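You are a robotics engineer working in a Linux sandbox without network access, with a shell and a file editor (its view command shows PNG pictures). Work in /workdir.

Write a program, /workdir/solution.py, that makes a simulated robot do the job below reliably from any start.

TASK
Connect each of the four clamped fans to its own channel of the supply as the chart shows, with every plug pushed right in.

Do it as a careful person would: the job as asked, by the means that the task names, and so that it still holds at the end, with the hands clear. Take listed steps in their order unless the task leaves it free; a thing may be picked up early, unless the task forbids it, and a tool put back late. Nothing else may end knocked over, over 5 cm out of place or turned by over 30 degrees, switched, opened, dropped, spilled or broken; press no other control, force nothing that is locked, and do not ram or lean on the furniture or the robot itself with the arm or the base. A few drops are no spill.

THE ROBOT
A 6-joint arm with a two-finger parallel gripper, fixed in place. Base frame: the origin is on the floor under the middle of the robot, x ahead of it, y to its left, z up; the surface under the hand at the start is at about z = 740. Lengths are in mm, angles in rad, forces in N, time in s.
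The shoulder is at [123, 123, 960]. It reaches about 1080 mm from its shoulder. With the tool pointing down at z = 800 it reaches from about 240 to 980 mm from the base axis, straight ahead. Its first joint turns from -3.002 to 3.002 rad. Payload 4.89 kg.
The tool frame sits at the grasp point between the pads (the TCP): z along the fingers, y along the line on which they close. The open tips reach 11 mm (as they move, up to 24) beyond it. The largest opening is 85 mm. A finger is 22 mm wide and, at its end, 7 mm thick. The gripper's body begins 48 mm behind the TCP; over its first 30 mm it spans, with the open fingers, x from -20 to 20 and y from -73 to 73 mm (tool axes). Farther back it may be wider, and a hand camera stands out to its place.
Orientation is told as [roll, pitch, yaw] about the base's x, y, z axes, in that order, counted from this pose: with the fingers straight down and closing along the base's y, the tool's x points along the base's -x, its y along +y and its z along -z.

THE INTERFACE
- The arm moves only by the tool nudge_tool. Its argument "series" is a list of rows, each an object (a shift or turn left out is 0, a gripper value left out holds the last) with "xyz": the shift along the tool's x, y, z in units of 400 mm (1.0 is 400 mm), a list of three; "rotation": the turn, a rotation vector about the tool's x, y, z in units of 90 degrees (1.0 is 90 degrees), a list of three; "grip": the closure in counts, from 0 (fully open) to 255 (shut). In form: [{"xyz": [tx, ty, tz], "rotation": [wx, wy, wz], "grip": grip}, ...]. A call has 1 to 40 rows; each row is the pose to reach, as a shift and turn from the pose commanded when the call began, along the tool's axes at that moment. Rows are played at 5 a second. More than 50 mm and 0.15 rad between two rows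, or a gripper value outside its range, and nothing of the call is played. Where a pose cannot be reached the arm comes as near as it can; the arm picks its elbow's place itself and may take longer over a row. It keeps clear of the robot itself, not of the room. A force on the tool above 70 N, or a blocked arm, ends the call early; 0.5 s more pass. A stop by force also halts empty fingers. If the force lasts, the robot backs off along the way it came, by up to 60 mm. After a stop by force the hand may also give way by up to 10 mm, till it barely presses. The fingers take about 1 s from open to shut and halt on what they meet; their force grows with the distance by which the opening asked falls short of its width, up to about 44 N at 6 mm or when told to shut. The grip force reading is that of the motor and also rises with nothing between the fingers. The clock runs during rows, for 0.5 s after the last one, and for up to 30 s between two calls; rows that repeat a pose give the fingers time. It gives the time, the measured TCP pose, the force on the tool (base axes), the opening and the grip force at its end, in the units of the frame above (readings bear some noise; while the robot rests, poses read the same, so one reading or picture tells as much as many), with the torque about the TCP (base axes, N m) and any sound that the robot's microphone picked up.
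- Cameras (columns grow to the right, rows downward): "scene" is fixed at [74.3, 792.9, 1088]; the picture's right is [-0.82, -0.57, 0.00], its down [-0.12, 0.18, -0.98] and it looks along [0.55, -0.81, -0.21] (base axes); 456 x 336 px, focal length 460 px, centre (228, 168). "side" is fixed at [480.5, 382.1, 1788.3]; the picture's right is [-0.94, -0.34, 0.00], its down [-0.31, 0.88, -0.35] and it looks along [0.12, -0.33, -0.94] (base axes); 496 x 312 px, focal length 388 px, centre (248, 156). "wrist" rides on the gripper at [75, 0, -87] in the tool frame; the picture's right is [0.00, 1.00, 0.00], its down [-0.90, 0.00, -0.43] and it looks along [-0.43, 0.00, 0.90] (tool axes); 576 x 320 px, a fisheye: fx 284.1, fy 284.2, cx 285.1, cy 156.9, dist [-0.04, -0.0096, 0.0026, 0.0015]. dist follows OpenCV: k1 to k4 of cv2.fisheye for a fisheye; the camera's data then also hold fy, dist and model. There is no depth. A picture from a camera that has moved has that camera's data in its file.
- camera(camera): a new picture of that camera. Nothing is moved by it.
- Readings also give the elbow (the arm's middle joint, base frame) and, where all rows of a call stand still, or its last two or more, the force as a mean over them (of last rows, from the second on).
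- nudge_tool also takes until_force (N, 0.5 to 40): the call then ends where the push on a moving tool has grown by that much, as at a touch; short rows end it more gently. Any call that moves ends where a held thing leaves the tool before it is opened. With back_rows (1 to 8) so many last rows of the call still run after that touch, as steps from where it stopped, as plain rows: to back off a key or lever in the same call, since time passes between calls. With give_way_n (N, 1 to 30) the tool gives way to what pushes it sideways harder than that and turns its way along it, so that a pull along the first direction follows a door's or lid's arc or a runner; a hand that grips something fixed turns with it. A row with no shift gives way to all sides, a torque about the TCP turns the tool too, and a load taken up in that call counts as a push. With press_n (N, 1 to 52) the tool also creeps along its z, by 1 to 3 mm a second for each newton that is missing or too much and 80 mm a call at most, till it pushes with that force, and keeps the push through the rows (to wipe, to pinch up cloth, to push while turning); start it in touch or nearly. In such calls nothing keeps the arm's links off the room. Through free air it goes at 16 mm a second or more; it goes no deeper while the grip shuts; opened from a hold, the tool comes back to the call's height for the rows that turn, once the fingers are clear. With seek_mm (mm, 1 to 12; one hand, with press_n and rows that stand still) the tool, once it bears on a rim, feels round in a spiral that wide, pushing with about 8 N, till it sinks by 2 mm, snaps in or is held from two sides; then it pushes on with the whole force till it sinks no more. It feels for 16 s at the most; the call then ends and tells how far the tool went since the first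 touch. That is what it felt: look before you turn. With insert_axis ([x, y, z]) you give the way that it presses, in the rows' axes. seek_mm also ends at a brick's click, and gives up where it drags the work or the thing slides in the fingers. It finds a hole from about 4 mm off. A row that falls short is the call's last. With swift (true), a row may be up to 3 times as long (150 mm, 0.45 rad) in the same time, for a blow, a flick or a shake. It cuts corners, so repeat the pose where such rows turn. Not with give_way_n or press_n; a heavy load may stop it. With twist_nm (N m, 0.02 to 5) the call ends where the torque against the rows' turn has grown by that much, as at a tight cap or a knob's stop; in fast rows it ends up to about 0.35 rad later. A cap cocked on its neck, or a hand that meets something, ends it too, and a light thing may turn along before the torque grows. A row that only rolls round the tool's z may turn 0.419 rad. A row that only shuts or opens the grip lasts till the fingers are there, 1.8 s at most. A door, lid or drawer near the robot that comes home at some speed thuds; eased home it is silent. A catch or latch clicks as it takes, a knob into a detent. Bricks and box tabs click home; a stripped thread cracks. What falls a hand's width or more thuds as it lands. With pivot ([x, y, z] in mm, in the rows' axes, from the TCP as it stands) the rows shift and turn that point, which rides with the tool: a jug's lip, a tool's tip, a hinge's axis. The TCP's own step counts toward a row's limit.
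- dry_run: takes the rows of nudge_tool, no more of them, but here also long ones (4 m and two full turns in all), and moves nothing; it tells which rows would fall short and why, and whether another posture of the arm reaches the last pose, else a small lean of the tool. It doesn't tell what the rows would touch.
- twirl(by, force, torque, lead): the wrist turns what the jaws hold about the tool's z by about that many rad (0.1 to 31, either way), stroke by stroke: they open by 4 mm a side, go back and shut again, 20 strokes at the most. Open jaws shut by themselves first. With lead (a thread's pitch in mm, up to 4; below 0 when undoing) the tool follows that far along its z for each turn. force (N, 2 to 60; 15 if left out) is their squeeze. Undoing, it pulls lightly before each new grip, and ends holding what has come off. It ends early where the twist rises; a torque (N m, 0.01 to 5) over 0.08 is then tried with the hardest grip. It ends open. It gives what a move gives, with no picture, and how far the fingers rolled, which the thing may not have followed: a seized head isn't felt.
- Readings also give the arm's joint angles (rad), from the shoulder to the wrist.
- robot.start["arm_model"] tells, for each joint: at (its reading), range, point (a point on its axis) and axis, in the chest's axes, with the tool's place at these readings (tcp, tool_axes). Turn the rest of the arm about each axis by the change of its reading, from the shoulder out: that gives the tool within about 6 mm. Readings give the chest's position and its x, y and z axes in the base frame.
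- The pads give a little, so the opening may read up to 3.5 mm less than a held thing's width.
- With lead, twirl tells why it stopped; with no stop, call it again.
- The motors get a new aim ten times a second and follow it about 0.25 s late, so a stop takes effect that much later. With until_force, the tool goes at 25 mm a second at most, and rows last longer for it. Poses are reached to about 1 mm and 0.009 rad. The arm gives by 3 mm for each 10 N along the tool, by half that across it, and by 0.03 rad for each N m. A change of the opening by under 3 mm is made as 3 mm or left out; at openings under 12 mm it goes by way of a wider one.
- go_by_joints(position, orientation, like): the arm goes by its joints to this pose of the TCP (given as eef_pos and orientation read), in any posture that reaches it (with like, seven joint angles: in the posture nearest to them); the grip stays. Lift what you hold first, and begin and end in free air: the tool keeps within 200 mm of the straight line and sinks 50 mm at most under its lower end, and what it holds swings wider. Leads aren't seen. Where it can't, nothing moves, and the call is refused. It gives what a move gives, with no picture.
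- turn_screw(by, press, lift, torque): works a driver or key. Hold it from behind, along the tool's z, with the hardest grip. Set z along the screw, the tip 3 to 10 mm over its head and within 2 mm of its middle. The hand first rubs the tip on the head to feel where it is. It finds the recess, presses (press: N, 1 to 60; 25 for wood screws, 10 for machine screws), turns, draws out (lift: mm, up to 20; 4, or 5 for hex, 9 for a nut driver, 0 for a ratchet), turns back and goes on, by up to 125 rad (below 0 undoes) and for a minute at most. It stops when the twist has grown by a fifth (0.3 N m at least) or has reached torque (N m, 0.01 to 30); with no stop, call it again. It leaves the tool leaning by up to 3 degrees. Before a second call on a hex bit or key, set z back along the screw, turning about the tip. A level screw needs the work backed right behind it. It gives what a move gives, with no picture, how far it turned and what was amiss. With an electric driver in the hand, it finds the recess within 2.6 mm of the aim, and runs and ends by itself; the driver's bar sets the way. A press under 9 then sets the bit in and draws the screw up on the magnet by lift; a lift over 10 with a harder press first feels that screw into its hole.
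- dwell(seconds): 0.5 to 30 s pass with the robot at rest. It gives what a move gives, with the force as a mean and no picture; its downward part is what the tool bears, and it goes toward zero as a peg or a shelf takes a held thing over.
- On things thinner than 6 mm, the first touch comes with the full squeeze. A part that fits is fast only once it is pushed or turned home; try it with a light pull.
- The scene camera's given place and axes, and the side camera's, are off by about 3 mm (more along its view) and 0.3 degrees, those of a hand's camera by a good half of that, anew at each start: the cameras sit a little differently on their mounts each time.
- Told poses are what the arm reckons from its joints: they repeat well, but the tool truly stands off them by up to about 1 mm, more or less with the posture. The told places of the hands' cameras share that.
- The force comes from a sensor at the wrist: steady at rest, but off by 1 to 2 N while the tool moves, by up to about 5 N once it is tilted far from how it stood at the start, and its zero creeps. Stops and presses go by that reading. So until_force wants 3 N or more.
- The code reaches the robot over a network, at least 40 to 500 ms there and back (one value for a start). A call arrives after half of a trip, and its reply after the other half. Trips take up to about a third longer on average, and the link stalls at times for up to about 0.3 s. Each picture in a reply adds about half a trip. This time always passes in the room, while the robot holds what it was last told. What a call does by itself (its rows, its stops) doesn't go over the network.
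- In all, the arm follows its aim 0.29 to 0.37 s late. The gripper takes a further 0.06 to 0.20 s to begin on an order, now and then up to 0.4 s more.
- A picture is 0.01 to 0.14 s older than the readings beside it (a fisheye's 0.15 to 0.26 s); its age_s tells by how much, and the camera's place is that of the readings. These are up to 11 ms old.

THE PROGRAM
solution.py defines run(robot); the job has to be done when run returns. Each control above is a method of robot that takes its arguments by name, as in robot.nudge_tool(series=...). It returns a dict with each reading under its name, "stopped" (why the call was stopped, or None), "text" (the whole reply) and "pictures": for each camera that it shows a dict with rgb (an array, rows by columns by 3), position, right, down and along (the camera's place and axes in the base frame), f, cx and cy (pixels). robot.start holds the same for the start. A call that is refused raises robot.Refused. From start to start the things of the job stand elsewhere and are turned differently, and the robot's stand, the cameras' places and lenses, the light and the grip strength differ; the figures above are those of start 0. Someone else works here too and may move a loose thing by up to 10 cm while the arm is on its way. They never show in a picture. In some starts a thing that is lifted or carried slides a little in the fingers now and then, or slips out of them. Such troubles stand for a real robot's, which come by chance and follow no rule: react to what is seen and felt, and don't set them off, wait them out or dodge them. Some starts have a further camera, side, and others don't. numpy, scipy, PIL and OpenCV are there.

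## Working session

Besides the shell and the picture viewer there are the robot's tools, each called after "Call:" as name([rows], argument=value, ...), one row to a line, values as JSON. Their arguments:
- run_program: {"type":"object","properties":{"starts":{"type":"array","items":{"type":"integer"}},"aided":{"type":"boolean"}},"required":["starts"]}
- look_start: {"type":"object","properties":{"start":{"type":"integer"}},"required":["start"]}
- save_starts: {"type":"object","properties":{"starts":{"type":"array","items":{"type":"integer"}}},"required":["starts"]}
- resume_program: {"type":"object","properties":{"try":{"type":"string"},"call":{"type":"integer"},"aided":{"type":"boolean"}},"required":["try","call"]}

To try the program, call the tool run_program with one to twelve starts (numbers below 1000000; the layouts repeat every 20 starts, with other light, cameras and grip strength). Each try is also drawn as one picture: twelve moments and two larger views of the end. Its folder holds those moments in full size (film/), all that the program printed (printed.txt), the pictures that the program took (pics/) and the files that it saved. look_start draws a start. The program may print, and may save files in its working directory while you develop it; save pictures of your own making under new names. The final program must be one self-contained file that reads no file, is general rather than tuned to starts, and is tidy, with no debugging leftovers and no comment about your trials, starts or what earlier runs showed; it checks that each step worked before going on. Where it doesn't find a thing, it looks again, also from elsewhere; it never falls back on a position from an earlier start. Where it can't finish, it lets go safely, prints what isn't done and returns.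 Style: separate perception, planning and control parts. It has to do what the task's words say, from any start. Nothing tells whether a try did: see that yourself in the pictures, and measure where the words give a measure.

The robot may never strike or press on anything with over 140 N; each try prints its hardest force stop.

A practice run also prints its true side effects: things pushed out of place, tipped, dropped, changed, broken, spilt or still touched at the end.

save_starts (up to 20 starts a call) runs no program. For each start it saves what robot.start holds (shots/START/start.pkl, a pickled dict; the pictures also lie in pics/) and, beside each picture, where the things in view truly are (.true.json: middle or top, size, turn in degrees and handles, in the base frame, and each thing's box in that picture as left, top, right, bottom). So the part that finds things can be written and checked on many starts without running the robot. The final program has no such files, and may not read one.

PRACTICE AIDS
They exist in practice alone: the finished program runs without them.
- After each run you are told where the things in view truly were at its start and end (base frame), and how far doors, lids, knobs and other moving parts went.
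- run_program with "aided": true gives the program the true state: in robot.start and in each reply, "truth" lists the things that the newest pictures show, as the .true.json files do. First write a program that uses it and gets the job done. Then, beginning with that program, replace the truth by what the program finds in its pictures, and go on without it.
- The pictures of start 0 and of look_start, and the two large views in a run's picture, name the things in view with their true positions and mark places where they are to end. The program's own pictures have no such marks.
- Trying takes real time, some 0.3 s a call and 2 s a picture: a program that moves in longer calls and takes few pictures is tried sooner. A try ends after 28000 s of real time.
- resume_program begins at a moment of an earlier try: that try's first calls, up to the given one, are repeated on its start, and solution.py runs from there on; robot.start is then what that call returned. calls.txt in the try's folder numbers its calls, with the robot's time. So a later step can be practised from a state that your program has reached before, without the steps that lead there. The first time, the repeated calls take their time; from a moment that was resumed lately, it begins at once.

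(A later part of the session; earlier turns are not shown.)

View /workdir/v/a.png

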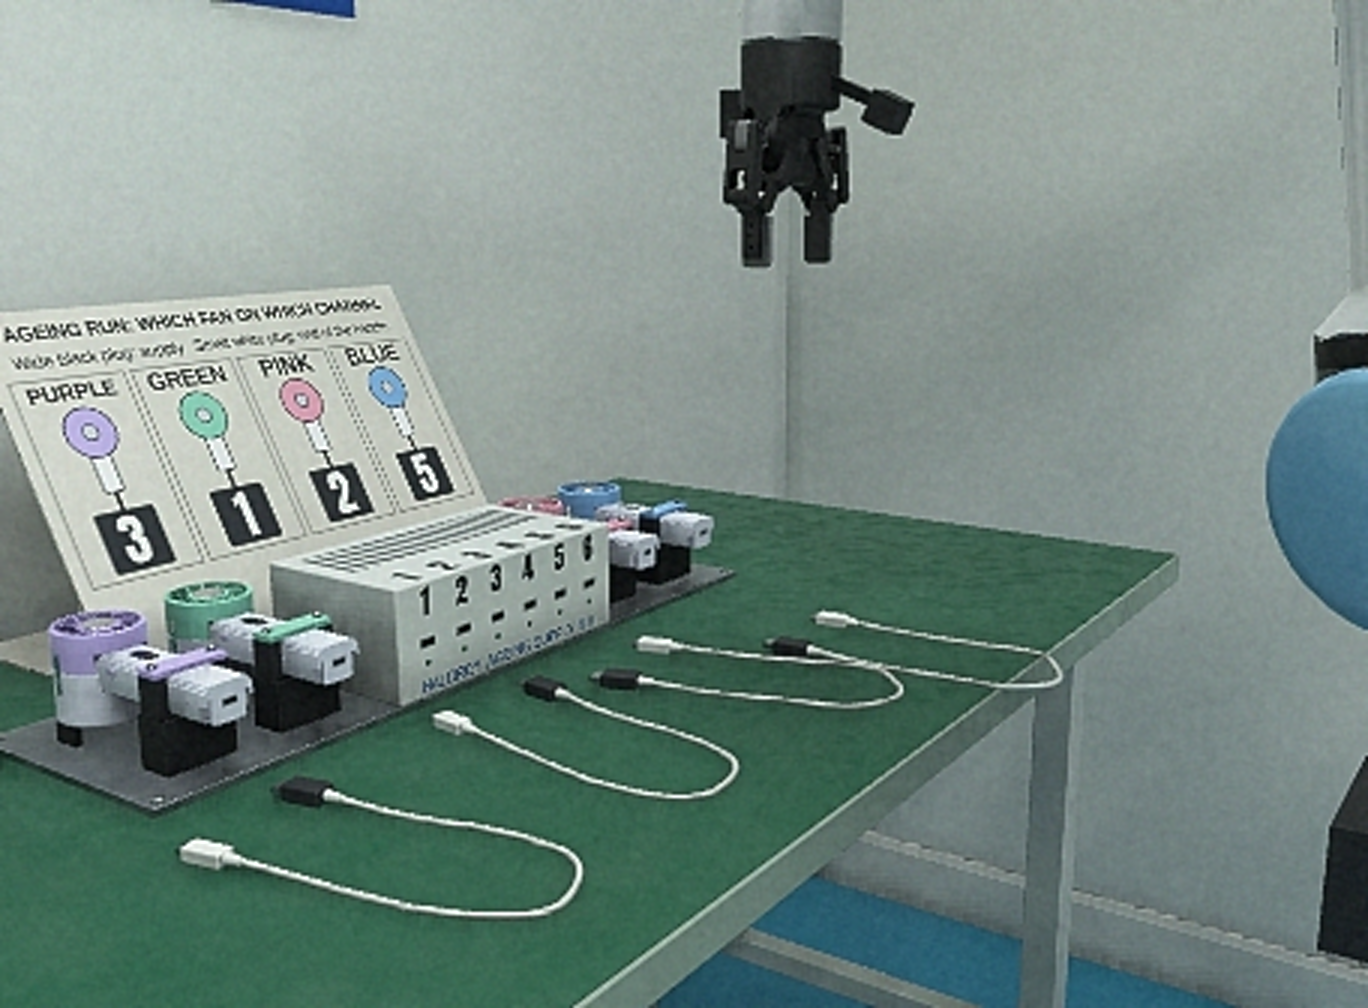

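View /workdir/v/b.png

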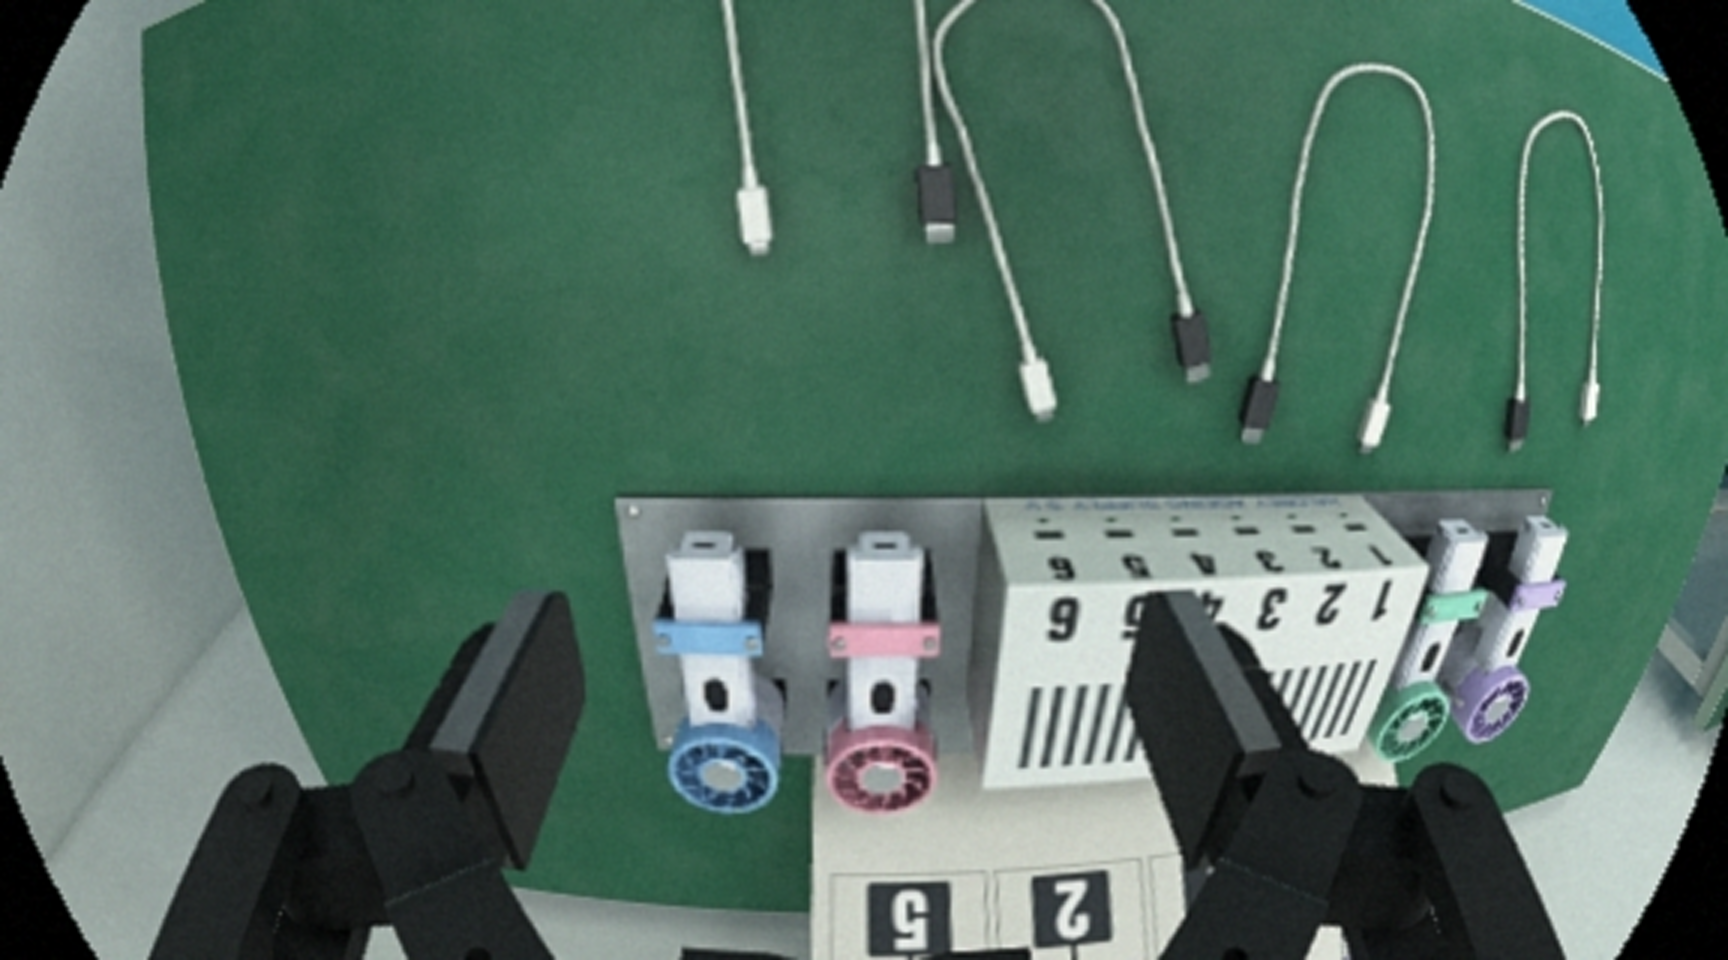

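View /workdir/v/w1.png

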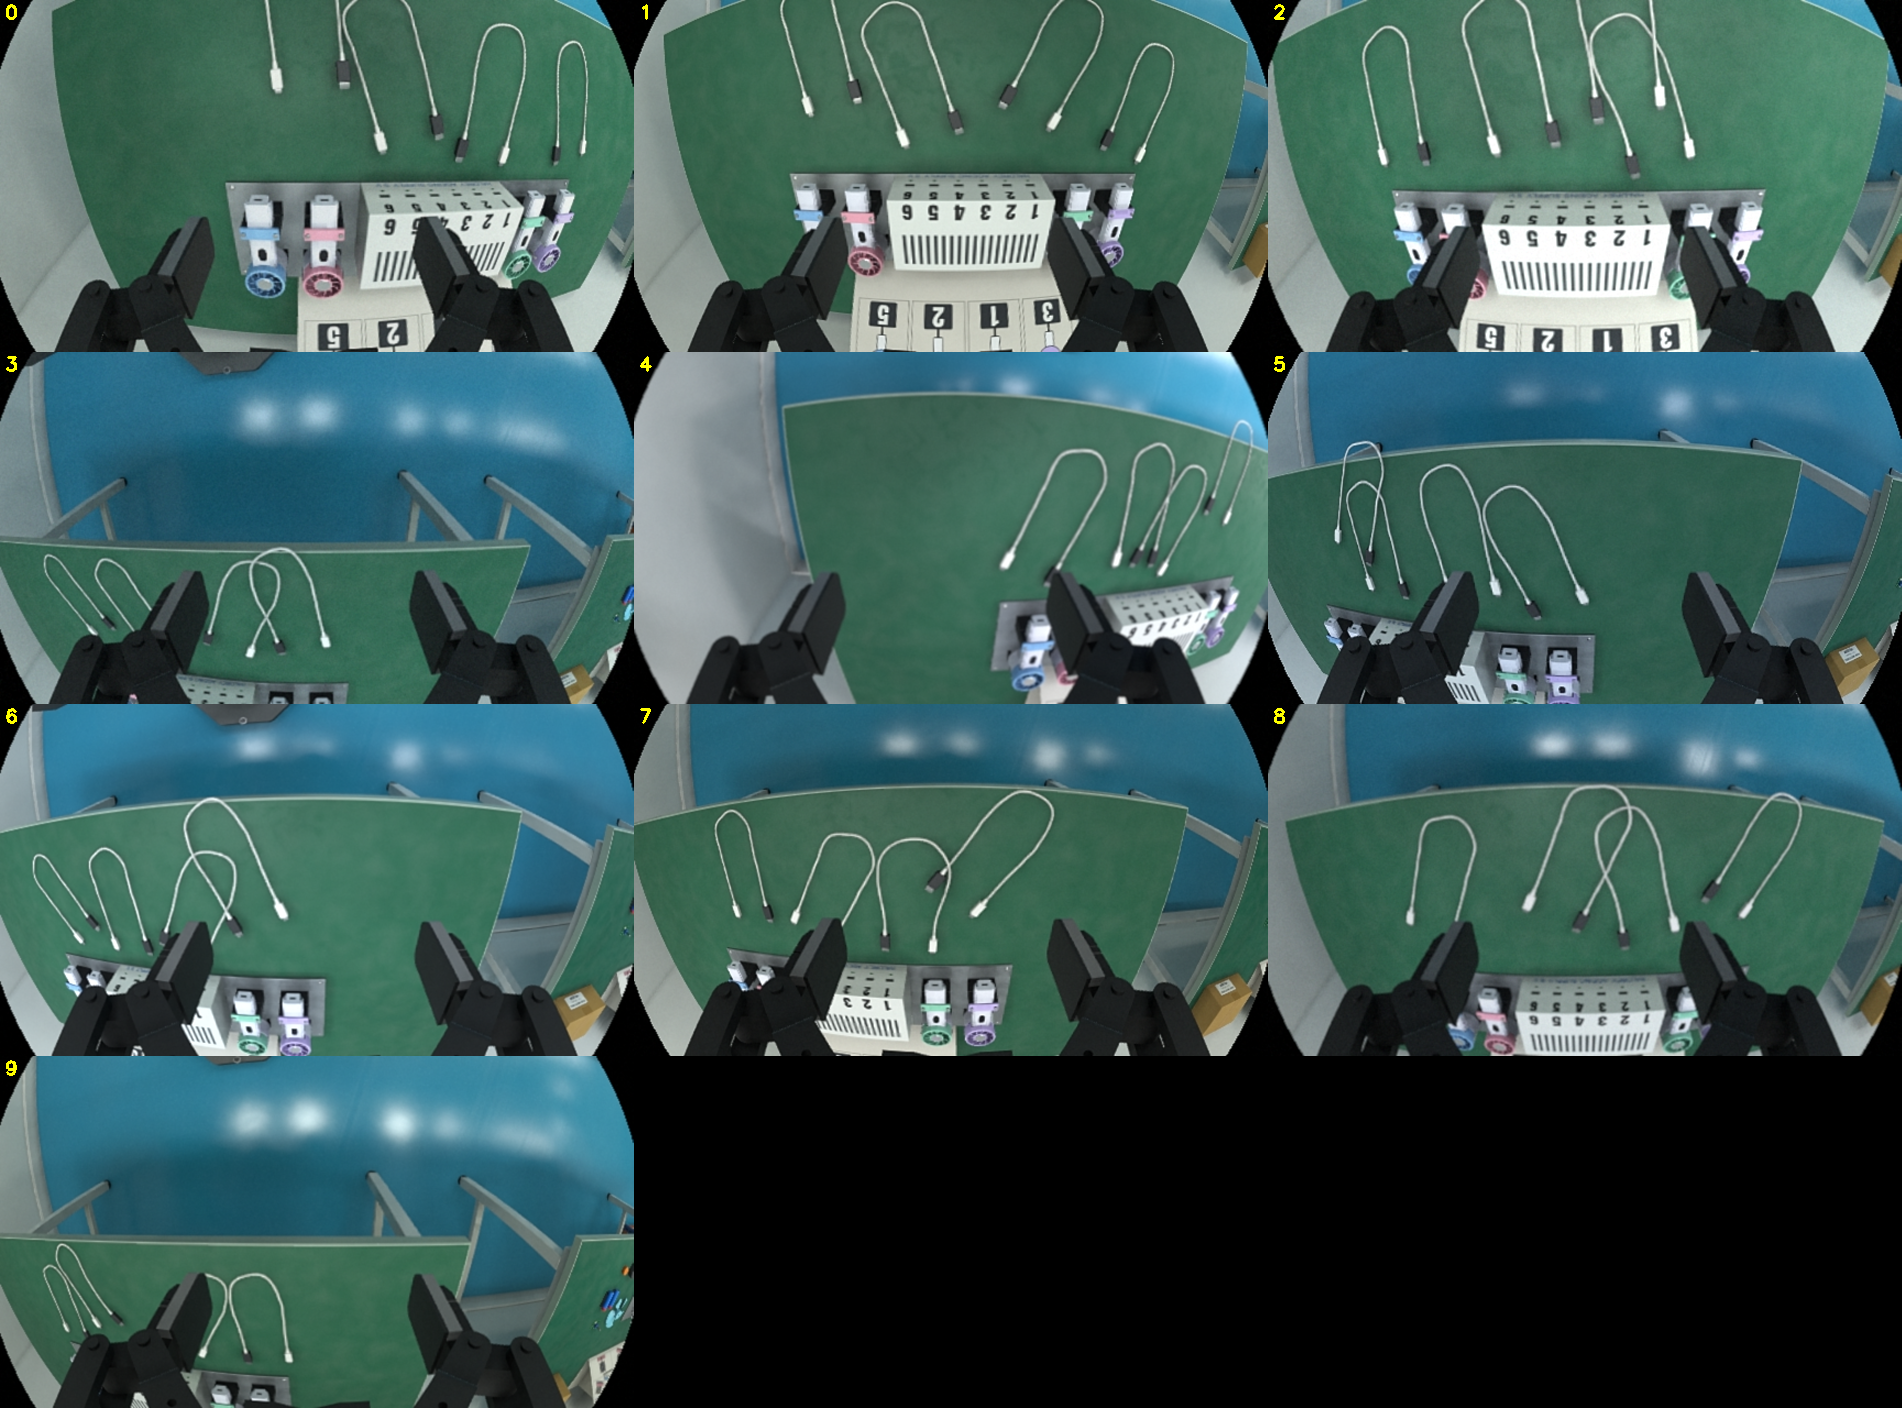

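View /workdir/v/s1.png

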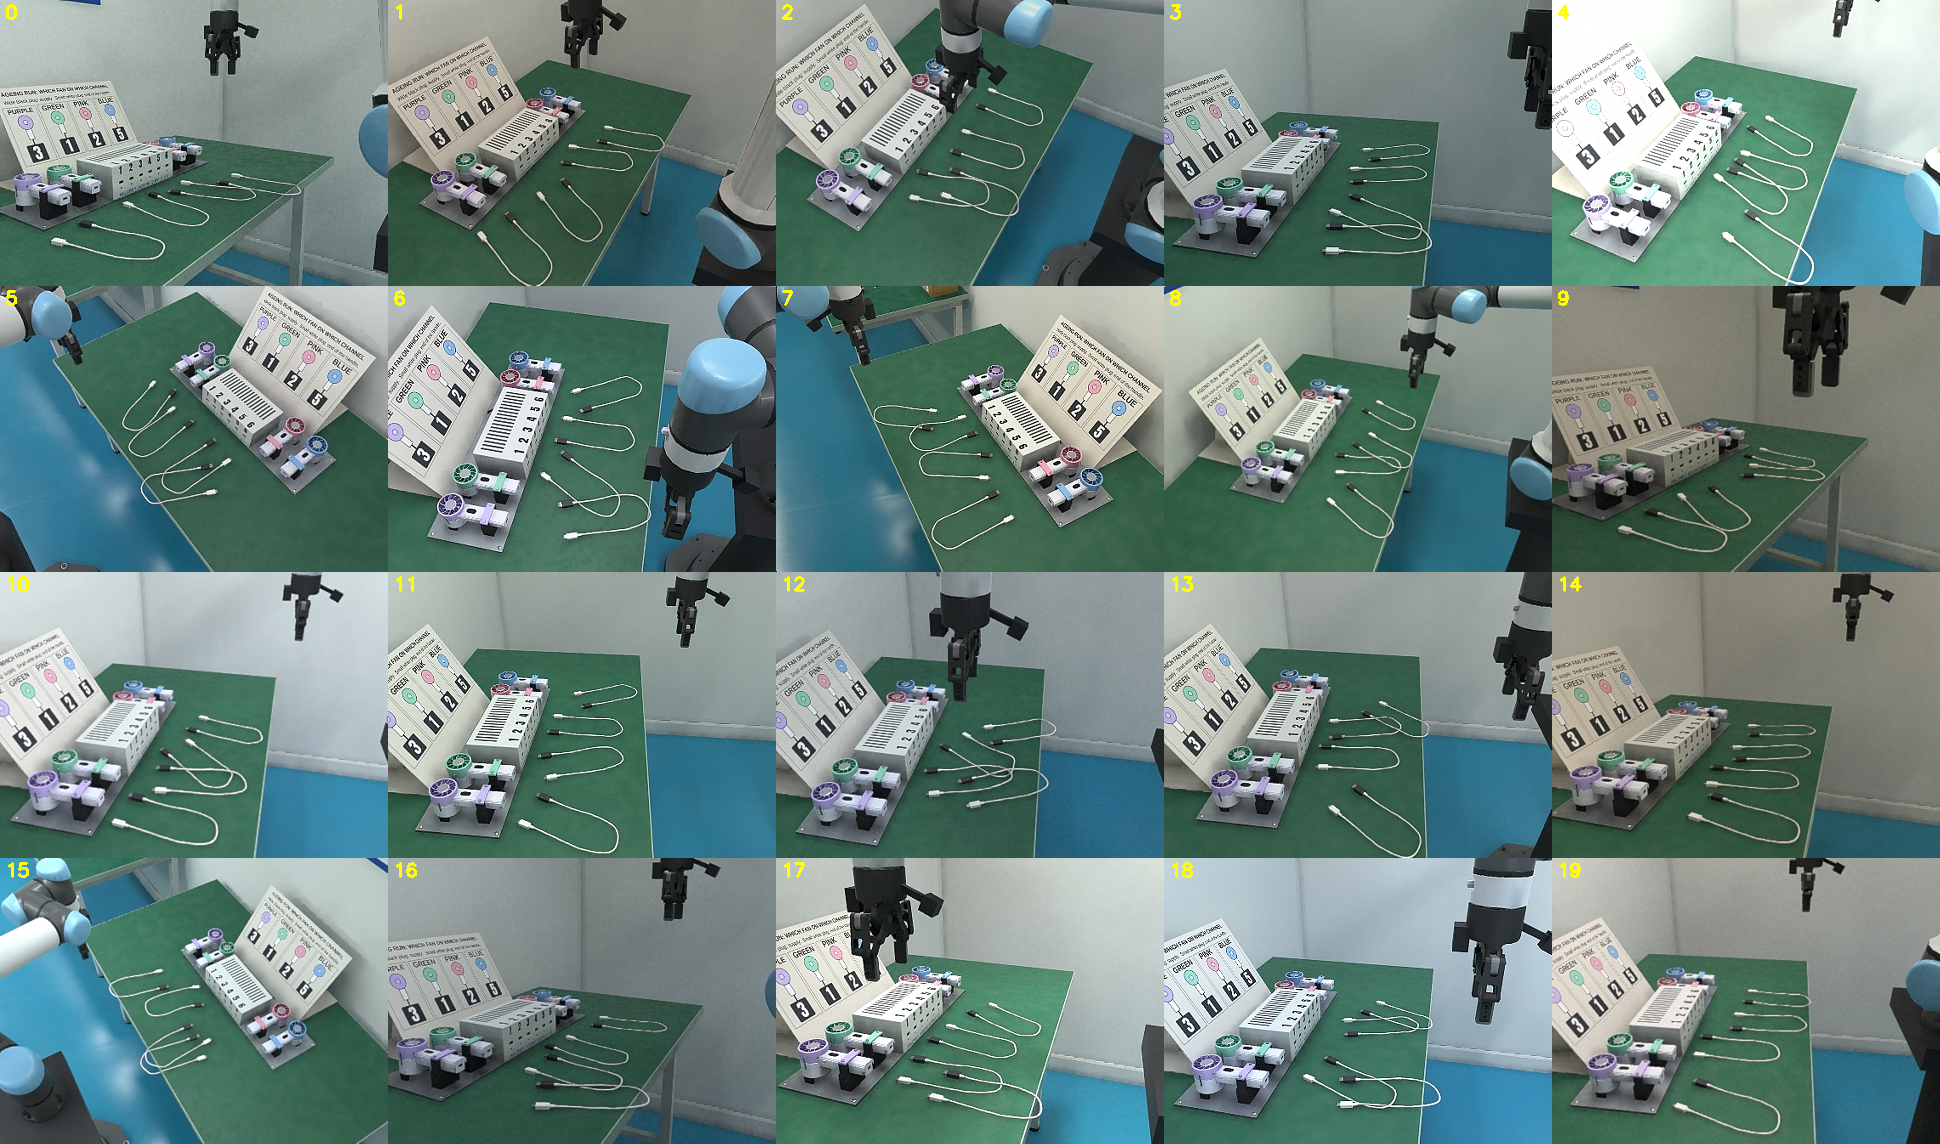

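```bash
cd /workdir; python3 -c "
import pickle,json,numpy as np
np.set_printoptions(precision=3,suppress=True,linewidth=200)
for s in range(20):
    d=pickle.load(open(f'shots/{s}/start.pkl','rb'))
    w=d['pictures']['wrist']
    print(s,d['eef_pos'],d['orientation'],list(d['pictures']),w['rgb'].shape,w['f'],w['cx'],w['cy'],w.get('dist'),w['position']-d['eef_pos'],w['along'],d['joint angles'], d['chest position'])
    t=json.load(open(f'shots/{s}/pics/000_scene.true.json'))
    print('   ',[(x['name'][0],[int(v) for v in x['centre']],int(x['yaw'])) for x in t['things'] if 'yaw' in x], set(x['name'] for x in t['things']))
"
```

```text
0 [613.4, -134.6, 1047.7] [0.0, 0.0, -0.002] ['scene', 'wrist', 'side'] (320, 576, 3) 284.1 285.1 156.9 [-0.04  -0.01   0.003  0.002] [-74.5   0.4  86.8] [ 0.43  -0.003 -0.903] [-0.476, 0.169, 0.0, 1.63, 1.801, 1.571, -0.475] [0.1, 0.1, 959.9]
    [('w', [686, 295, 745], -78), ('s', [669, 377, 744], -78), ('w', [683, 82, 745], -96), ('s', [692, 166, 744], -96), ('w', [650, 36, 745], -72), ('s', [676, -44, 744], -72), ('w', [584, -97, 745], -84), ('s', [592, -180, 744], -84)] {'wide plug', 'small plug', 'charging lead'}
1 [550.7, -84.3, 1102.6] [0.0, 0.0, 0.0] ['scene', 'wrist', 'side'] (320, 576, 3) 284.1 285.1 156.9 [-0.04  -0.01   0.003  0.002] [-74.8  -0.6  86.7] [ 0.43  -0.    -0.903] [-0.443, -0.024, 0.0, 1.698, 1.674, 1.571, -0.443] [0.0, 0.0, 960.0]
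    [('w', [624, 183, 745], -109), ('s', [650, 262, 744], -109), ('w', [561, 5, 745], -116), ('s', [598, 80, 744], -116), ('w', [601, -73, 745], -71), ('s', [628, -153, 744], -71), ('w', [551, -222, 745], -77), ('s', [569, -304, 744], -77)] {'wide plug', 'small plug', 'charging lead'}
2 [550.0, 107.2, 1050.9] [0.0, 0.0, 0.0] ['scene', 'wrist', 'side'] (320, 576, 3) 284.1 285.1 156.9 [-0.04  -0.01   0.003  0.002] [-75.7  -0.6  86.8] [ 0.43  -0.    -0.903] [-0.056, 0.005, 0.0, 1.803, 1.808, 1.571, -0.056] [-0.1, -0.0, 959.8]
    [('w', [645, 178, 745], -73), ('s', [619, 258, 744], -73), ('w', [565, 127, 745], -82), ('s', [547, 209, 745], -81), ('w', [597, 70, 745], -79), ('s', [613, -13, 744], -79), ('w', [621, -128, 745], -87), ('s', [626, -211, 744], -87)] {'wide plug', 'small plug', 'charging lead'}
3 [367.7, 285.2, 1040.9] [-0.002, 0.004, 0.0] ['scene', 'wrist', 'side'] (320, 576, 3) 284.1 285.1 156.9 [-0.04  -0.01   0.003  0.002] [-74.4  -0.3  87.2] [ 0.427 -0.    -0.904] [0.422, -0.195, 0.0, 2.007, 1.81, 1.571, 0.422] [-0.0, -0.1, 960.0]
    [('w', [717, 227, 746], -78), ('s', [701, 310, 744], -78), ('w', [703, 95, 745], -112), ('s', [735, 172, 744], -110), ('w', [718, 11, 745], -70), ('s', [746, -69, 744], -70), ('w', [701, -146, 745], -60), ('s', [743, -219, 744], -60)] {'wide plug', 'small plug', 'charging lead'}
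4 [489.5, -399.8, 1049.1] [0.002, 0.0, 0.0] ['scene', 'wrist', 'side'] (320, 576, 3) 284.1 285.1 156.9 [-0.04  -0.01   0.003  0.002] [-75.5  -0.5  86.7] [ 0.43   0.001 -0.903] [-0.981, 0.209, 0.0, 1.578, 1.785, 1.569, -0.981] [0.1, -0.0, 960.0]
    [('w', [555, 91, 745], -107), ('s', [580, 171, 744], -107), ('w', [658, -73, 745], -107), ('s', [689, 5, 744], -110), ('w', [661, -33, 745], -90), ('s', [660, -117, 744], -90), ('w', [687, -231, 745], -112), ('s', [656, -309, 744], -112)] {'wide plug', 'small plug', 'charging lead'}
5 [524.8, 288.0, 1037.6] [0.0, 0.0, 0.002] ['scene', 'wrist', 'side'] (320, 576, 3) 284.1 285.1 156.9 [-0.04  -0.01   0.003  0.002] [-74.5  -0.2  86.9] [ 0.429  0.002 -0.903] [0.307, 0.122, 0.0, 1.714, 1.834, 1.571, 0.305] [0.1, -0.0, 960.0]
    [('w', [780, 210, 745], -69), ('s', [750, 289, 744], -69), ('w', [744, 71, 745], -85), ('s', [736, 154, 744], -85), ('w', [756, -27, 745], -92), ('s', [753, -111, 744], -92), ('w', [691, -83, 745], -117), ('s', [652, -158, 744], -117)] {'wide plug', 'small plug', 'charging lead'}
6 [365.0, 240.2, 1066.5] [0.002, -0.002, 0.0] ['scene', 'wrist', 'side'] (320, 576, 3) 284.1 285.1 156.9 [-0.04  -0.01   0.003  0.002] [-74.6   0.4  86.6] [ 0.432  0.002 -0.902] [0.314, -0.295, 0.0, 2.016, 1.723, 1.571, 0.314] [0.1, 0.0, 960.0]
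    [('w', [572, 111, 746], -69), ('s', [541, 190, 744], -69), ('w', [604, -27, 745], -118), ('s', [643, 47, 744], -118), ('w', [629, -74, 745], -88), ('s', [631, -158, 744], -88), ('w', [584, -205, 745], -56), ('s', [631, -274, 744], -56)] {'wide plug', 'small plug', 'charging lead'}
7 [526.7, 190.1, 1084.0] [0.0, 0.0, 0.0] ['scene', 'wrist', 'side'] (320, 576, 3) 284.1 285.1 156.9 [-0.04  -0.01   0.003  0.002] [-74.8  -0.4  87.1] [ 0.429 -0.001 -0.903] [0.119, -0.003, 0.0, 1.724, 1.721, 1.571, 0.119] [-0.0, 0.1, 960.0]
    [('w', [663, 174, 745], -128), ('s', [715, 241, 744], -128), ('w', [781, 82, 745], -95), ('s', [789, 166, 744], -95), ('w', [782, -12, 745], -122), ('s', [737, -83, 744], -122), ('w', [731, -145, 745], -89), ('s', [732, -229, 744], -89)] {'wide plug', 'small plug', 'charging lead'}
8 [485.5, -66.5, 1052.4] [-0.002, 0.0, 0.0] ['scene', 'wrist', 'side'] (320, 576, 3) 284.1 285.1 156.9 [-0.04  -0.01   0.003  0.002] [-75.6   0.4  86.9] [ 0.431 -0.002 -0.902] [-0.471, -0.175, 0.0, 1.962, 1.787, 1.571, -0.471] [-0.1, 0.2, 960.0]
    [('w', [619, 135, 745], -118), ('s', [658, 210, 744], -118), ('w', [705, 2, 745], -78), ('s', [678, 81, 744], -70), ('w', [670, -65, 745], -114), ('s', [637, -141, 744], -115), ('w', [705, -279, 745], -113), ('s', [672, -356, 744], -113)] {'wide plug', 'small plug', 'charging lead'}
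9 [423.6, 262.6, 1065.5] [0.0, 0.0, 0.0] ['scene', 'wrist', 'side'] (320, 576, 3) 284.1 285.1 156.9 [-0.04  -0.01   0.003  0.002] [-74.7  -0.6  86.8] [ 0.431  0.002 -0.902] [0.323, -0.134, 0.0, 1.894, 1.759, 1.571, 0.323] [-0.0, -0.1, 960.2]
    [('w', [824, 132, 745], -86), ('s', [819, 216, 744], -86), ('w', [783, -37, 745], -119), ('s', [823, 37, 744], -119), ('w', [755, -162, 745], -55), ('s', [781, -240, 744], -75), ('w', [837, -306, 745], -93), ('s', [828, -389, 744], -96)] {'wide plug', 'small plug', 'charging lead'}
10 [423.7, -257.0, 1024.6] [0.0, 0.0, 0.0] ['scene', 'wrist', 'side'] (320, 576, 3) 284.1 285.1 156.9 [-0.04  -0.01   0.003  0.002] [-75.3  -0.3  86.9] [ 0.429 -0.001 -0.903] [-0.922, -0.119, 0.0, 1.988, 1.869, 1.571, -0.92] [-0.0, 0.0, 960.0]
    [('w', [741, 182, 745], -96), ('s', [750, 266, 744], -96), ('w', [715, 62, 746], -80), ('s', [699, 145, 744], -79), ('w', [734, -4, 745], -125), ('s', [684, -71, 744], -125), ('w', [692, -138, 745], -100), ('s', [677, -221, 744], -100)] {'wide plug', 'small plug', 'charging lead'}
11 [497.7, -206.7, 1016.2] [0.0, -0.002, -0.002] ['scene', 'wrist', 'side'] (320, 576, 3) 284.1 285.1 156.9 [-0.04  -0.01   0.003  0.002] [-74.7  -0.3  86.9] [ 0.431 -0.001 -0.902] [-0.723, -0.014, 0.0, 1.915, 1.901, 1.569, -0.721] [-0.0, 0.2, 960.0]
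    [('w', [816, 143, 745], -109), ('s', [843, 222, 744], -109), ('w', [839, -7, 745], -70), ('s', [810, 71, 744], -70), ('w', [835, -112, 745], -89), ('s', [836, -196, 744], -89), ('w', [752, -264, 745], -62), ('s', [791, -339, 744], -62)] {'wide plug', 'small plug', 'charging lead'}
12 [618.5, 172.7, 1091.8] [0.0, 0.0, 0.0] ['scene', 'wrist', 'side'] (320, 576, 3) 284.1 285.1 156.9 [-0.04  -0.01   0.003  0.002] [-74.5  -0.4  86.9] [ 0.43  -0.001 -0.903] [0.068, 0.188, 0.0, 1.494, 1.682, 1.571, 0.068] [0.1, -0.0, 959.9]
    [('w', [648, 32, 746], -61), ('s', [612, 109, 744], -63), ('w', [742, 13, 745], -73), ('s', [714, 92, 744], -71), ('w', [731, -88, 745], -120), ('s', [686, -158, 744], -123), ('w', [592, -141, 745], -63), ('s', [630, -216, 744], -63)] {'wide plug', 'small plug', 'charging lead'}
13 [385.4, 232.3, 1024.2] [0.0, 0.0, 0.0] ['scene', 'wrist', 'side'] (320, 576, 3) 284.1 285.1 156.9 [-0.04  -0.01   0.003  0.002] [-74.3   0.4  86.8] [ 0.431  0.001 -0.902] [0.278, -0.239, 0.0, 2.086, 1.847, 1.571, 0.278] [0.0, -0.0, 959.8]
    [('w', [676, 229, 745], -125), ('s', [725, 298, 744], -126), ('w', [789, 73, 745], -84), ('s', [780, 157, 744], -84), ('w', [767, 27, 745], -74), ('s', [790, -54, 744], -74), ('w', [694, -102, 746], -124), ('s', [647, -173, 744], -123)] {'wide plug', 'small plug', 'charging lead'}
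14 [475.8, -123.4, 1057.4] [0.0, 0.0, 0.0] ['scene', 'wrist', 'side'] (320, 576, 3) 284.1 285.1 156.9 [-0.04  -0.01   0.003  0.002] [-74.6   0.4  87. ] [ 0.431  0.001 -0.902] [-0.602, -0.168, 0.0, 1.943, 1.775, 1.571, -0.602] [0.1, -0.1, 959.8]
    [('w', [722, 259, 745], -102), ('s', [739, 341, 744], -102), ('w', [768, 122, 745], -81), ('s', [755, 205, 744], -81), ('w', [727, 58, 745], -66), ('s', [761, -19, 744], -66), ('w', [736, -128, 745], -70), ('s', [765, -207, 744], -70)] {'wide plug', 'small plug', 'charging lead'}
15 [351.2, 288.8, 1043.0] [0.0, 0.0, 0.0] ['scene', 'wrist', 'side'] (320, 576, 3) 284.1 285.1 156.9 [-0.04  -0.01   0.003  0.002] [-75.1   0.8  87. ] [ 0.429  0.001 -0.903] [0.449, -0.223, 0.0, 2.023, 1.801, 1.571, 0.449] [-0.1, 0.1, 959.9]
    [('w', [586, 226, 745], -106), ('s', [609, 306, 744], -106), ('w', [660, 88, 745], -115), ('s', [695, 164, 744], -115), ('w', [578, 26, 745], -97), ('s', [607, -60, 744], -88), ('w', [575, -22, 745], -101), ('s', [558, -104, 744], -102)] {'wide plug', 'small plug', 'charging lead'}
16 [437.2, -110.5, 1073.5] [0.0, 0.0, -0.002] ['scene', 'wrist', 'side'] (320, 576, 3) 284.1 285.1 156.9 [-0.04  -0.01   0.003  0.002] [-74.7   0.5  86.6] [ 0.43  -0.001 -0.903] [-0.632, -0.284, 0.0, 1.99, 1.705, 1.571, -0.632] [0.2, 0.0, 960.1]
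    [('w', [595, 217, 746], -67), ('s', [559, 292, 744], -64), ('w', [655, 91, 745], -94), ('s', [661, 175, 744], -93), ('w', [697, 33, 745], -100), ('s', [682, -50, 744], -100), ('w', [659, -178, 745], -79), ('s', [675, -261, 744], -79)] {'wide plug', 'small plug', 'charging lead'}
17 [607.6, 186.6, 1026.3] [0.0, 0.0, 0.0] ['scene', 'wrist', 'side'] (320, 576, 3) 284.1 285.1 156.9 [-0.04  -0.01   0.003  0.002] [-75.5  -0.3  86.5] [ 0.43  -0.001 -0.903] [0.094, 0.204, 0.0, 1.646, 1.85, 1.571, 0.094] [-0.1, 0.0, 960.0]
    [('w', [549, 56, 745], -92), ('s', [551, 140, 744], -92), ('w', [645, 25, 745], -85), ('s', [638, 109, 744], -85), ('w', [647, -67, 745], -98), ('s', [636, -150, 744], -98), ('w', [608, -245, 745], -117), ('s', [570, -319, 744], -117)] {'wide plug', 'small plug', 'charging lead'}
18 [448.3, 279.6, 1023.6] [0.0, 0.0, 0.0] ['scene', 'wrist', 'side'] (320, 576, 3) 284.1 285.1 156.9 [-0.04  -0.01   0.003  0.002] [-75.3   0.5  86.9] [ 0.431 -0.    -0.902] [0.34, -0.033, 0.0, 1.913, 1.88, 1.571, 0.34] [-0.1, 0.0, 960.1]
    [('w', [687, 155, 746], -77), ('s', [673, 236, 745], -77), ('w', [746, 91, 745], -111), ('s', [778, 169, 744], -113), ('w', [724, -44, 745], -71), ('s', [755, -122, 744], -72), ('w', [711, -177, 746], -113), ('s', [679, -256, 744], -112)] {'wide plug', 'small plug', 'charging lead'}
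19 [455.1, -181.7, 1057.4] [-0.002, 0.0, 0.0] ['scene', 'wrist', 'side'] (320, 576, 3) 284.1 285.1 156.9 [-0.04  -0.01   0.003  0.002] [-75.   -0.6  86.7] [ 0.43  -0.001 -0.903] [-0.744, -0.166, 0.0, 1.943, 1.777, 1.571, -0.744] [0.1, -0.2, 960.0]
    [('w', [668, 258, 745], -106), ('s', [692, 339, 744], -106), ('w', [699, 67, 745], -91), ('s', [700, 151, 744], -91), ('w', [626, 14, 745], -85), ('s', [633, -70, 744], -85), ('w', [614, -155, 745], -91), ('s', [613, -239, 744], -91)] {'wide plug', 'small plug', 'charging lead'}
```

View /workdir/v/w2.png

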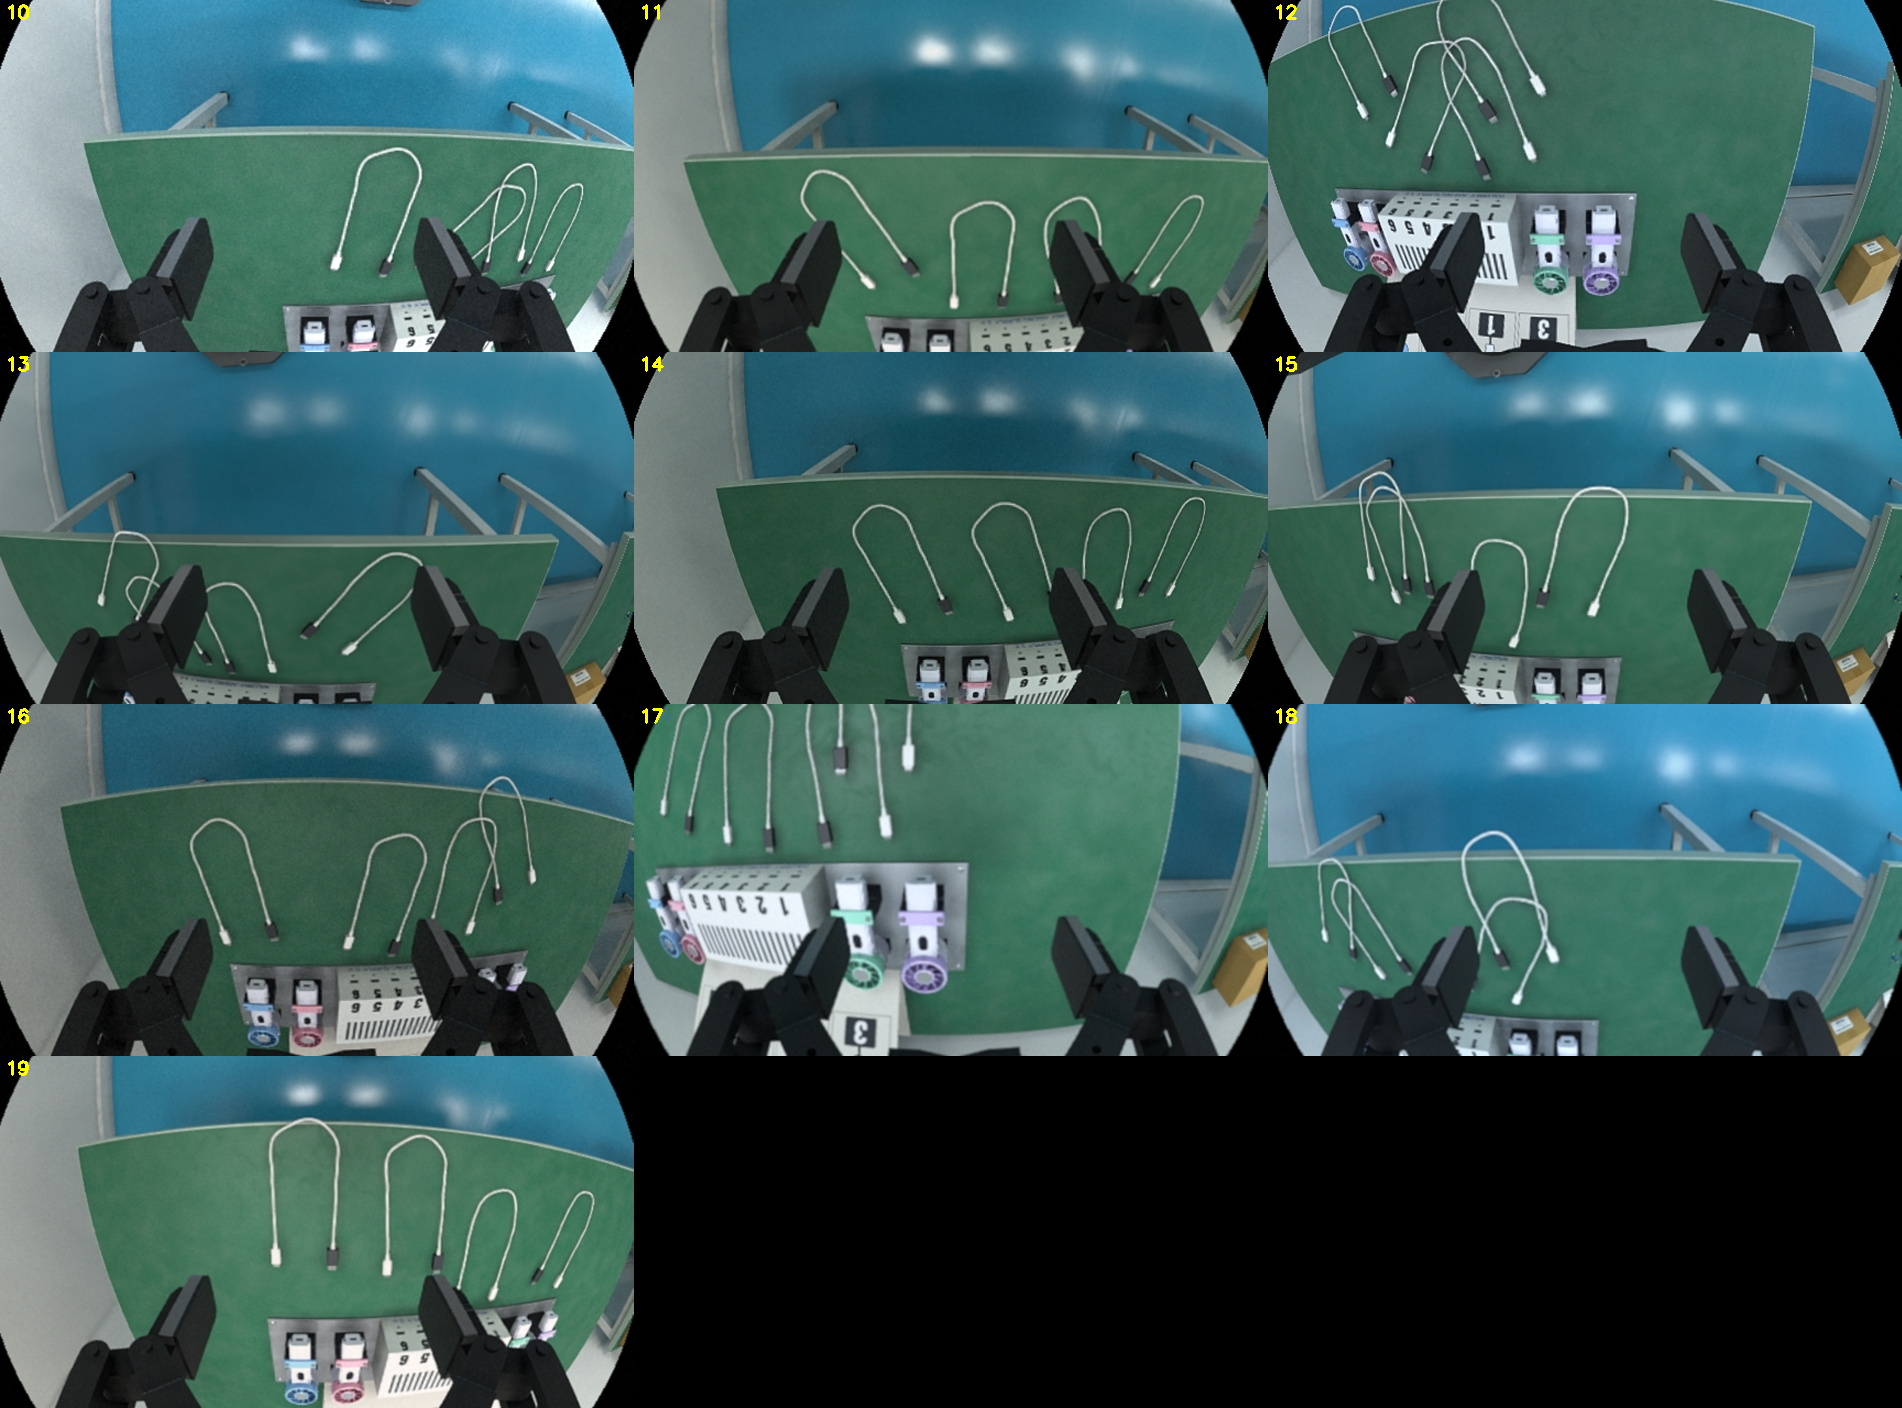

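```bash
cd /workdir; cat > xlib.py <<'E'
import numpy as np, pickle, time
from scipy.spatial.transform import Rotation as Rot
R0=np.diag([-1.,1.,-1.])
def rot(o): return Rot.from_euler('xyz',o).as_matrix()@R0
LOG=[]
class Arm:
    def __init__(s,robot):
        s.r=robot; s.last=robot.start; s.grip=0
    @property
    def p(s): return np.array(s.last['eef_pos'],float)
    @property
    def R(s): return rot(s.last['orientation'])
    def go(s,p,R=None,grip=None,step=45,hold=1,**kw):
        p0,Ra=s.p,s.R
        if R is None: R=Ra
        d=Ra.T@(np.array(p,float)-p0); w=Rot.from_matrix(Ra.T@R).as_rotvec()
        n=int(max(1,np.ceil(np.linalg.norm(d)/step),np.ceil(np.linalg.norm(w)/0.13)))
        if grip is not None: s.grip=grip
        rows=[dict(xyz=list(d*k/n/400),rotation=list(w*k/n/(np.pi/2)),grip=s.grip) for k in range(1,n+1)]
        rows+=[rows[-1]]*hold
        t=time.time()
        s.last=s.r.nudge_tool(series=rows,**kw)
        l=s.last
        print('go',np.round(p,1),'->',l['eef_pos'],l['orientation'],'F',l['force'],'T',l['wrist_torque'],'gap',l['finger_gap'],l['grasp_force'],'stop',l['stopped'],list(l['pictures']),'t',l['t'],round(time.time()-t,1))
        return l
    def snap(s,name,cam='wrist'):
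        r=s.r.camera(camera=cam)
        LOG.append(dict(name=name,pic=r['pictures'][cam],p=s.p,o=s.last['orientation'],gap=s.last['finger_gap'],truth=r.get('truth')))
        pickle.dump(LOG,open('log.pkl','wb'))
        return r
E
cat > e1.py <<'E'
def run(robot):
    a=Arm(robot)
    l=a.go([620,60,1050],rot([0,0,0])); print(l['text'])
    r=a.snap('over'); print(r['text'], r.keys())
    a.go([650,60,1000],rot([0,-0.5,0])); a.snap('chart')
    a.go([700,60,900],rot([0,-0.5,0])); a.snap('sup')
    a.go([700,60,800],rot([0,-0.5,0])); a.snap('sup2')
    a.go([700,220,800],rot([0,-0.5,0])); a.snap('fanL')
    a.go([700,-130,800],rot([0,-0.5,0])); a.snap('fanR')
    a.go([715,-130,790],rot([0,0,0])); a.snap('fanR0')
    a.go([720,60,790],rot([0,0,0])); a.snap('sup0')
    a.go([650,36,790],rot([0,0,0])); a.snap('w')
    a.go([676,-44,790],rot([0,0,0])); a.snap('s')
    a.go([620,36,790],rot([0,0,np.pi/2*0.99])); a.snap('w side')
    a.go([584,-97,775],rot([0,0,2.6])); a.snap('w front')
    a.go([592,-180,775],rot([0,0,2.6])); a.snap('s front')
    a.go([592,-180,875],rot([0,0,1]))
    for g in (100,150,180,200,220):
        a.go(a.p,grip=g,hold=4)
E
cat xlib.py e1.py > solution.py
```

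```text
(no output)
```

Call:
run_program(starts=[0], aided=true)

```text
start 0: the program ran to its end; ended at 46 s after 32 calls; force stops 0; side effects: none; picture: runs/002_start0/film.png
truly, at the start (base frame, mm): charging lead middle [562.0, 312.0, 742.0]; wide plug middle [686.0, 295.0, 745.0], turned -78.0 degrees; small plug middle [669.0, 377.0, 744.0], turned -78.0 degrees; charging lead middle [571.0, 137.0, 742.0]; wide plug middle [683.0, 82.0, 745.0], turned -96.0 degrees; small plug middle [692.0, 166.0, 744.0], turned -96.0 degrees; charging lead middle [551.0, -41.0, 742.0]; wide plug middle [650.0, 36.0, 745.0], turned -72.0 degrees; small plug middle [676.0, -44.0, 744.0], turned -72.0 degrees; charging lead middle [471.0, -151.0, 742.0]; wide plug middle [584.0, -97.0, 745.0], turned -84.0 degrees; small plug middle [592.0, -180.0, 744.0], turned -84.0 degrees
truly, at the end (base frame, mm): charging lead middle [562.0, 312.0, 742.0]; wide plug middle [686.0, 295.0, 745.0], turned -78.0 degrees; small plug middle [669.0, 377.0, 744.0], turned -78.0 degrees; charging lead middle [571.0, 137.0, 742.0]; wide plug middle [683.0, 82.0, 745.0], turned -96.0 degrees; small plug middle [692.0, 166.0, 744.0], turned -96.0 degrees; charging lead middle [551.0, -41.0, 742.0]; wide plug middle [650.0, 36.0, 745.0], turned -72.0 degrees; small plug middle [676.0, -44.0, 744.0], turned -72.0 degrees; charging lead middle [471.0, -151.0, 742.0]; wide plug middle [584.0, -97.0, 745.0], turned -84.0 degrees; small plug middle [592.0, -180.0, 744.0], turned -84.0 degrees
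] gap 85.2 0.1 stop None [] t 4.1 0.7
go [700  60 900] -> [699.5, 60.5, 899.6] [0.0, -0.499, 0.0] F [0.5, -0.1, 0.7] T [0.03, 0.12, 0.0] gap 85.2 0.1 stop None [] t 6.0 0.9
go [700  60 800] -> [700.3, 59.5, 800.1] [0.0, -0.499, 0.0] F [0.6, -0.7, 0.8] T [0.13, 0.13, 0.04] gap 85.2 0.1 stop None [] t 7.9 1.0
go [700 220 800] -> [699.6, 220.1, 800.0] [0.0, -0.499, 0.0] F [1.3, -0.7, 0.9] T [0.11, 0.23, 0.04] gap 85.2 0.0 stop None [] t 10.1 1.0
go [ 700 -130  800] -> [700.8, -130.4, 800.3] [0.004, -0.501, 0.0] F [0.8, 0.3, 1.6] T [-0.02, 0.21, -0.05] gap 85.2 0.1 stop None [] t 13.0 1.3
go [ 715 -130  790] -> [715.5, -129.8, 790.0] [-0.002, 0.0, 0.002] F [-0.1, 1.4, 0.7] T [-0.2, 0.0, -0.01] gap 85.2 0.0 stop None [] t 15.1 0.7
go [720  60 790] -> [719.7, 60.3, 789.3] [-0.003, 0.0, 0.002] F [-0.5, 0.7, 0.4] T [-0.09, -0.08, -0.01] gap 85.2 0.0 stop None [] t 17.5 1.3
go [650  36 790] -> [650.0, 36.4, 789.9] [0.004, -0.009, -0.005] F [0.0, 1.1, 1.2] T [-0.15, 0.01, 0.0] gap 85.2 0.0 stop None [] t 19.2 0.7
go [676 -44 790] -> [676.7, -43.3, 790.5] [-0.003, 0.009, 0.003] F [0.2, 0.7, 0.5] T [-0.1, 0.04, 0.0] gap 85.2 0.1 stop None [] t 21.8 0.8
go [620  36 790] -> [619.6, 34.9, 789.7] [-0.001, 0.0, 1.553] F [0.0, 0.7, -0.1] T [-0.1, 0.0, -0.01] gap 85.2 0.0 stop None [] t 26.4 1.4
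go [584 -97 775] -> [584.3, -96.8, 774.1] [-0.002, 0.0, 2.599] F [0.5, 1.0, 0.3] T [-0.14, 0.08, 0.0] gap 85.2 0.0 stop None [] t 29.6 1.1
go [ 592 -180  775] -> [586.7, -116.7, 774.5] [-0.004, 0.0, 2.597] F [-0.3, 0.8, 1.0] T [-0.1, -0.02, 0.0] gap 85.2 0.1 stop None [] t 31.0 0.4
go [ 592 -180  875] -> [592.3, -178.9, 875.6] [-0.005, 0.004, 1.0] F [-0.3, 0.2, 0.2] T [-0.01, -0.03, -0.02] gap 85.2 0.1 stop None [] t 34.9 1.4
go [ 592.3 -178.9  875.6] -> [592.3, -178.8, 875.6] [-0.005, 0.003, 0.992] F [-0.3, -0.2, 0.2] T [0.04, -0.03, -0.01] gap 52.4 0.0 stop None [] t 37.4 0.9
go [ 592.3 -178.8  875.6] -> [592.3, -178.8, 875.6] [-0.005, 0.003, 0.992] F [-0.4, 0.0, 0.2] T [0.0, -0.05, -0.01] gap 35.3 0.1 stop None [] t 39.4 0.6
go [ 592.3 -178.8  875.6] -> [592.3, -178.8, 875.6] [-0.005, 0.003, 0.992] F [-0.4, 0.0, 0.6] T [0.01, -0.05, -0.01] gap 25.1 0.1 stop None [] t 41.4 0.7
go [ 592.3 -178.8  875.6] -> [592.3, -178.8, 875.6] [-0.005, 0.003, 0.992] F [-0.4, -0.1, 0.4] T [0.02, -0.04, -0.01] gap 18.3 0.1 stop None [] t 44.0 1.3
go [ 592.3 -178.8  875.6] -> [592.3, -178.8, 875.6] [-0.005, 0.003, 0.992] F [-0.3, 0.4, 0.1] T [-0.05, -0.04, -0.02] gap 11.2 0.0 stop None [] t 46.0 0.9
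```

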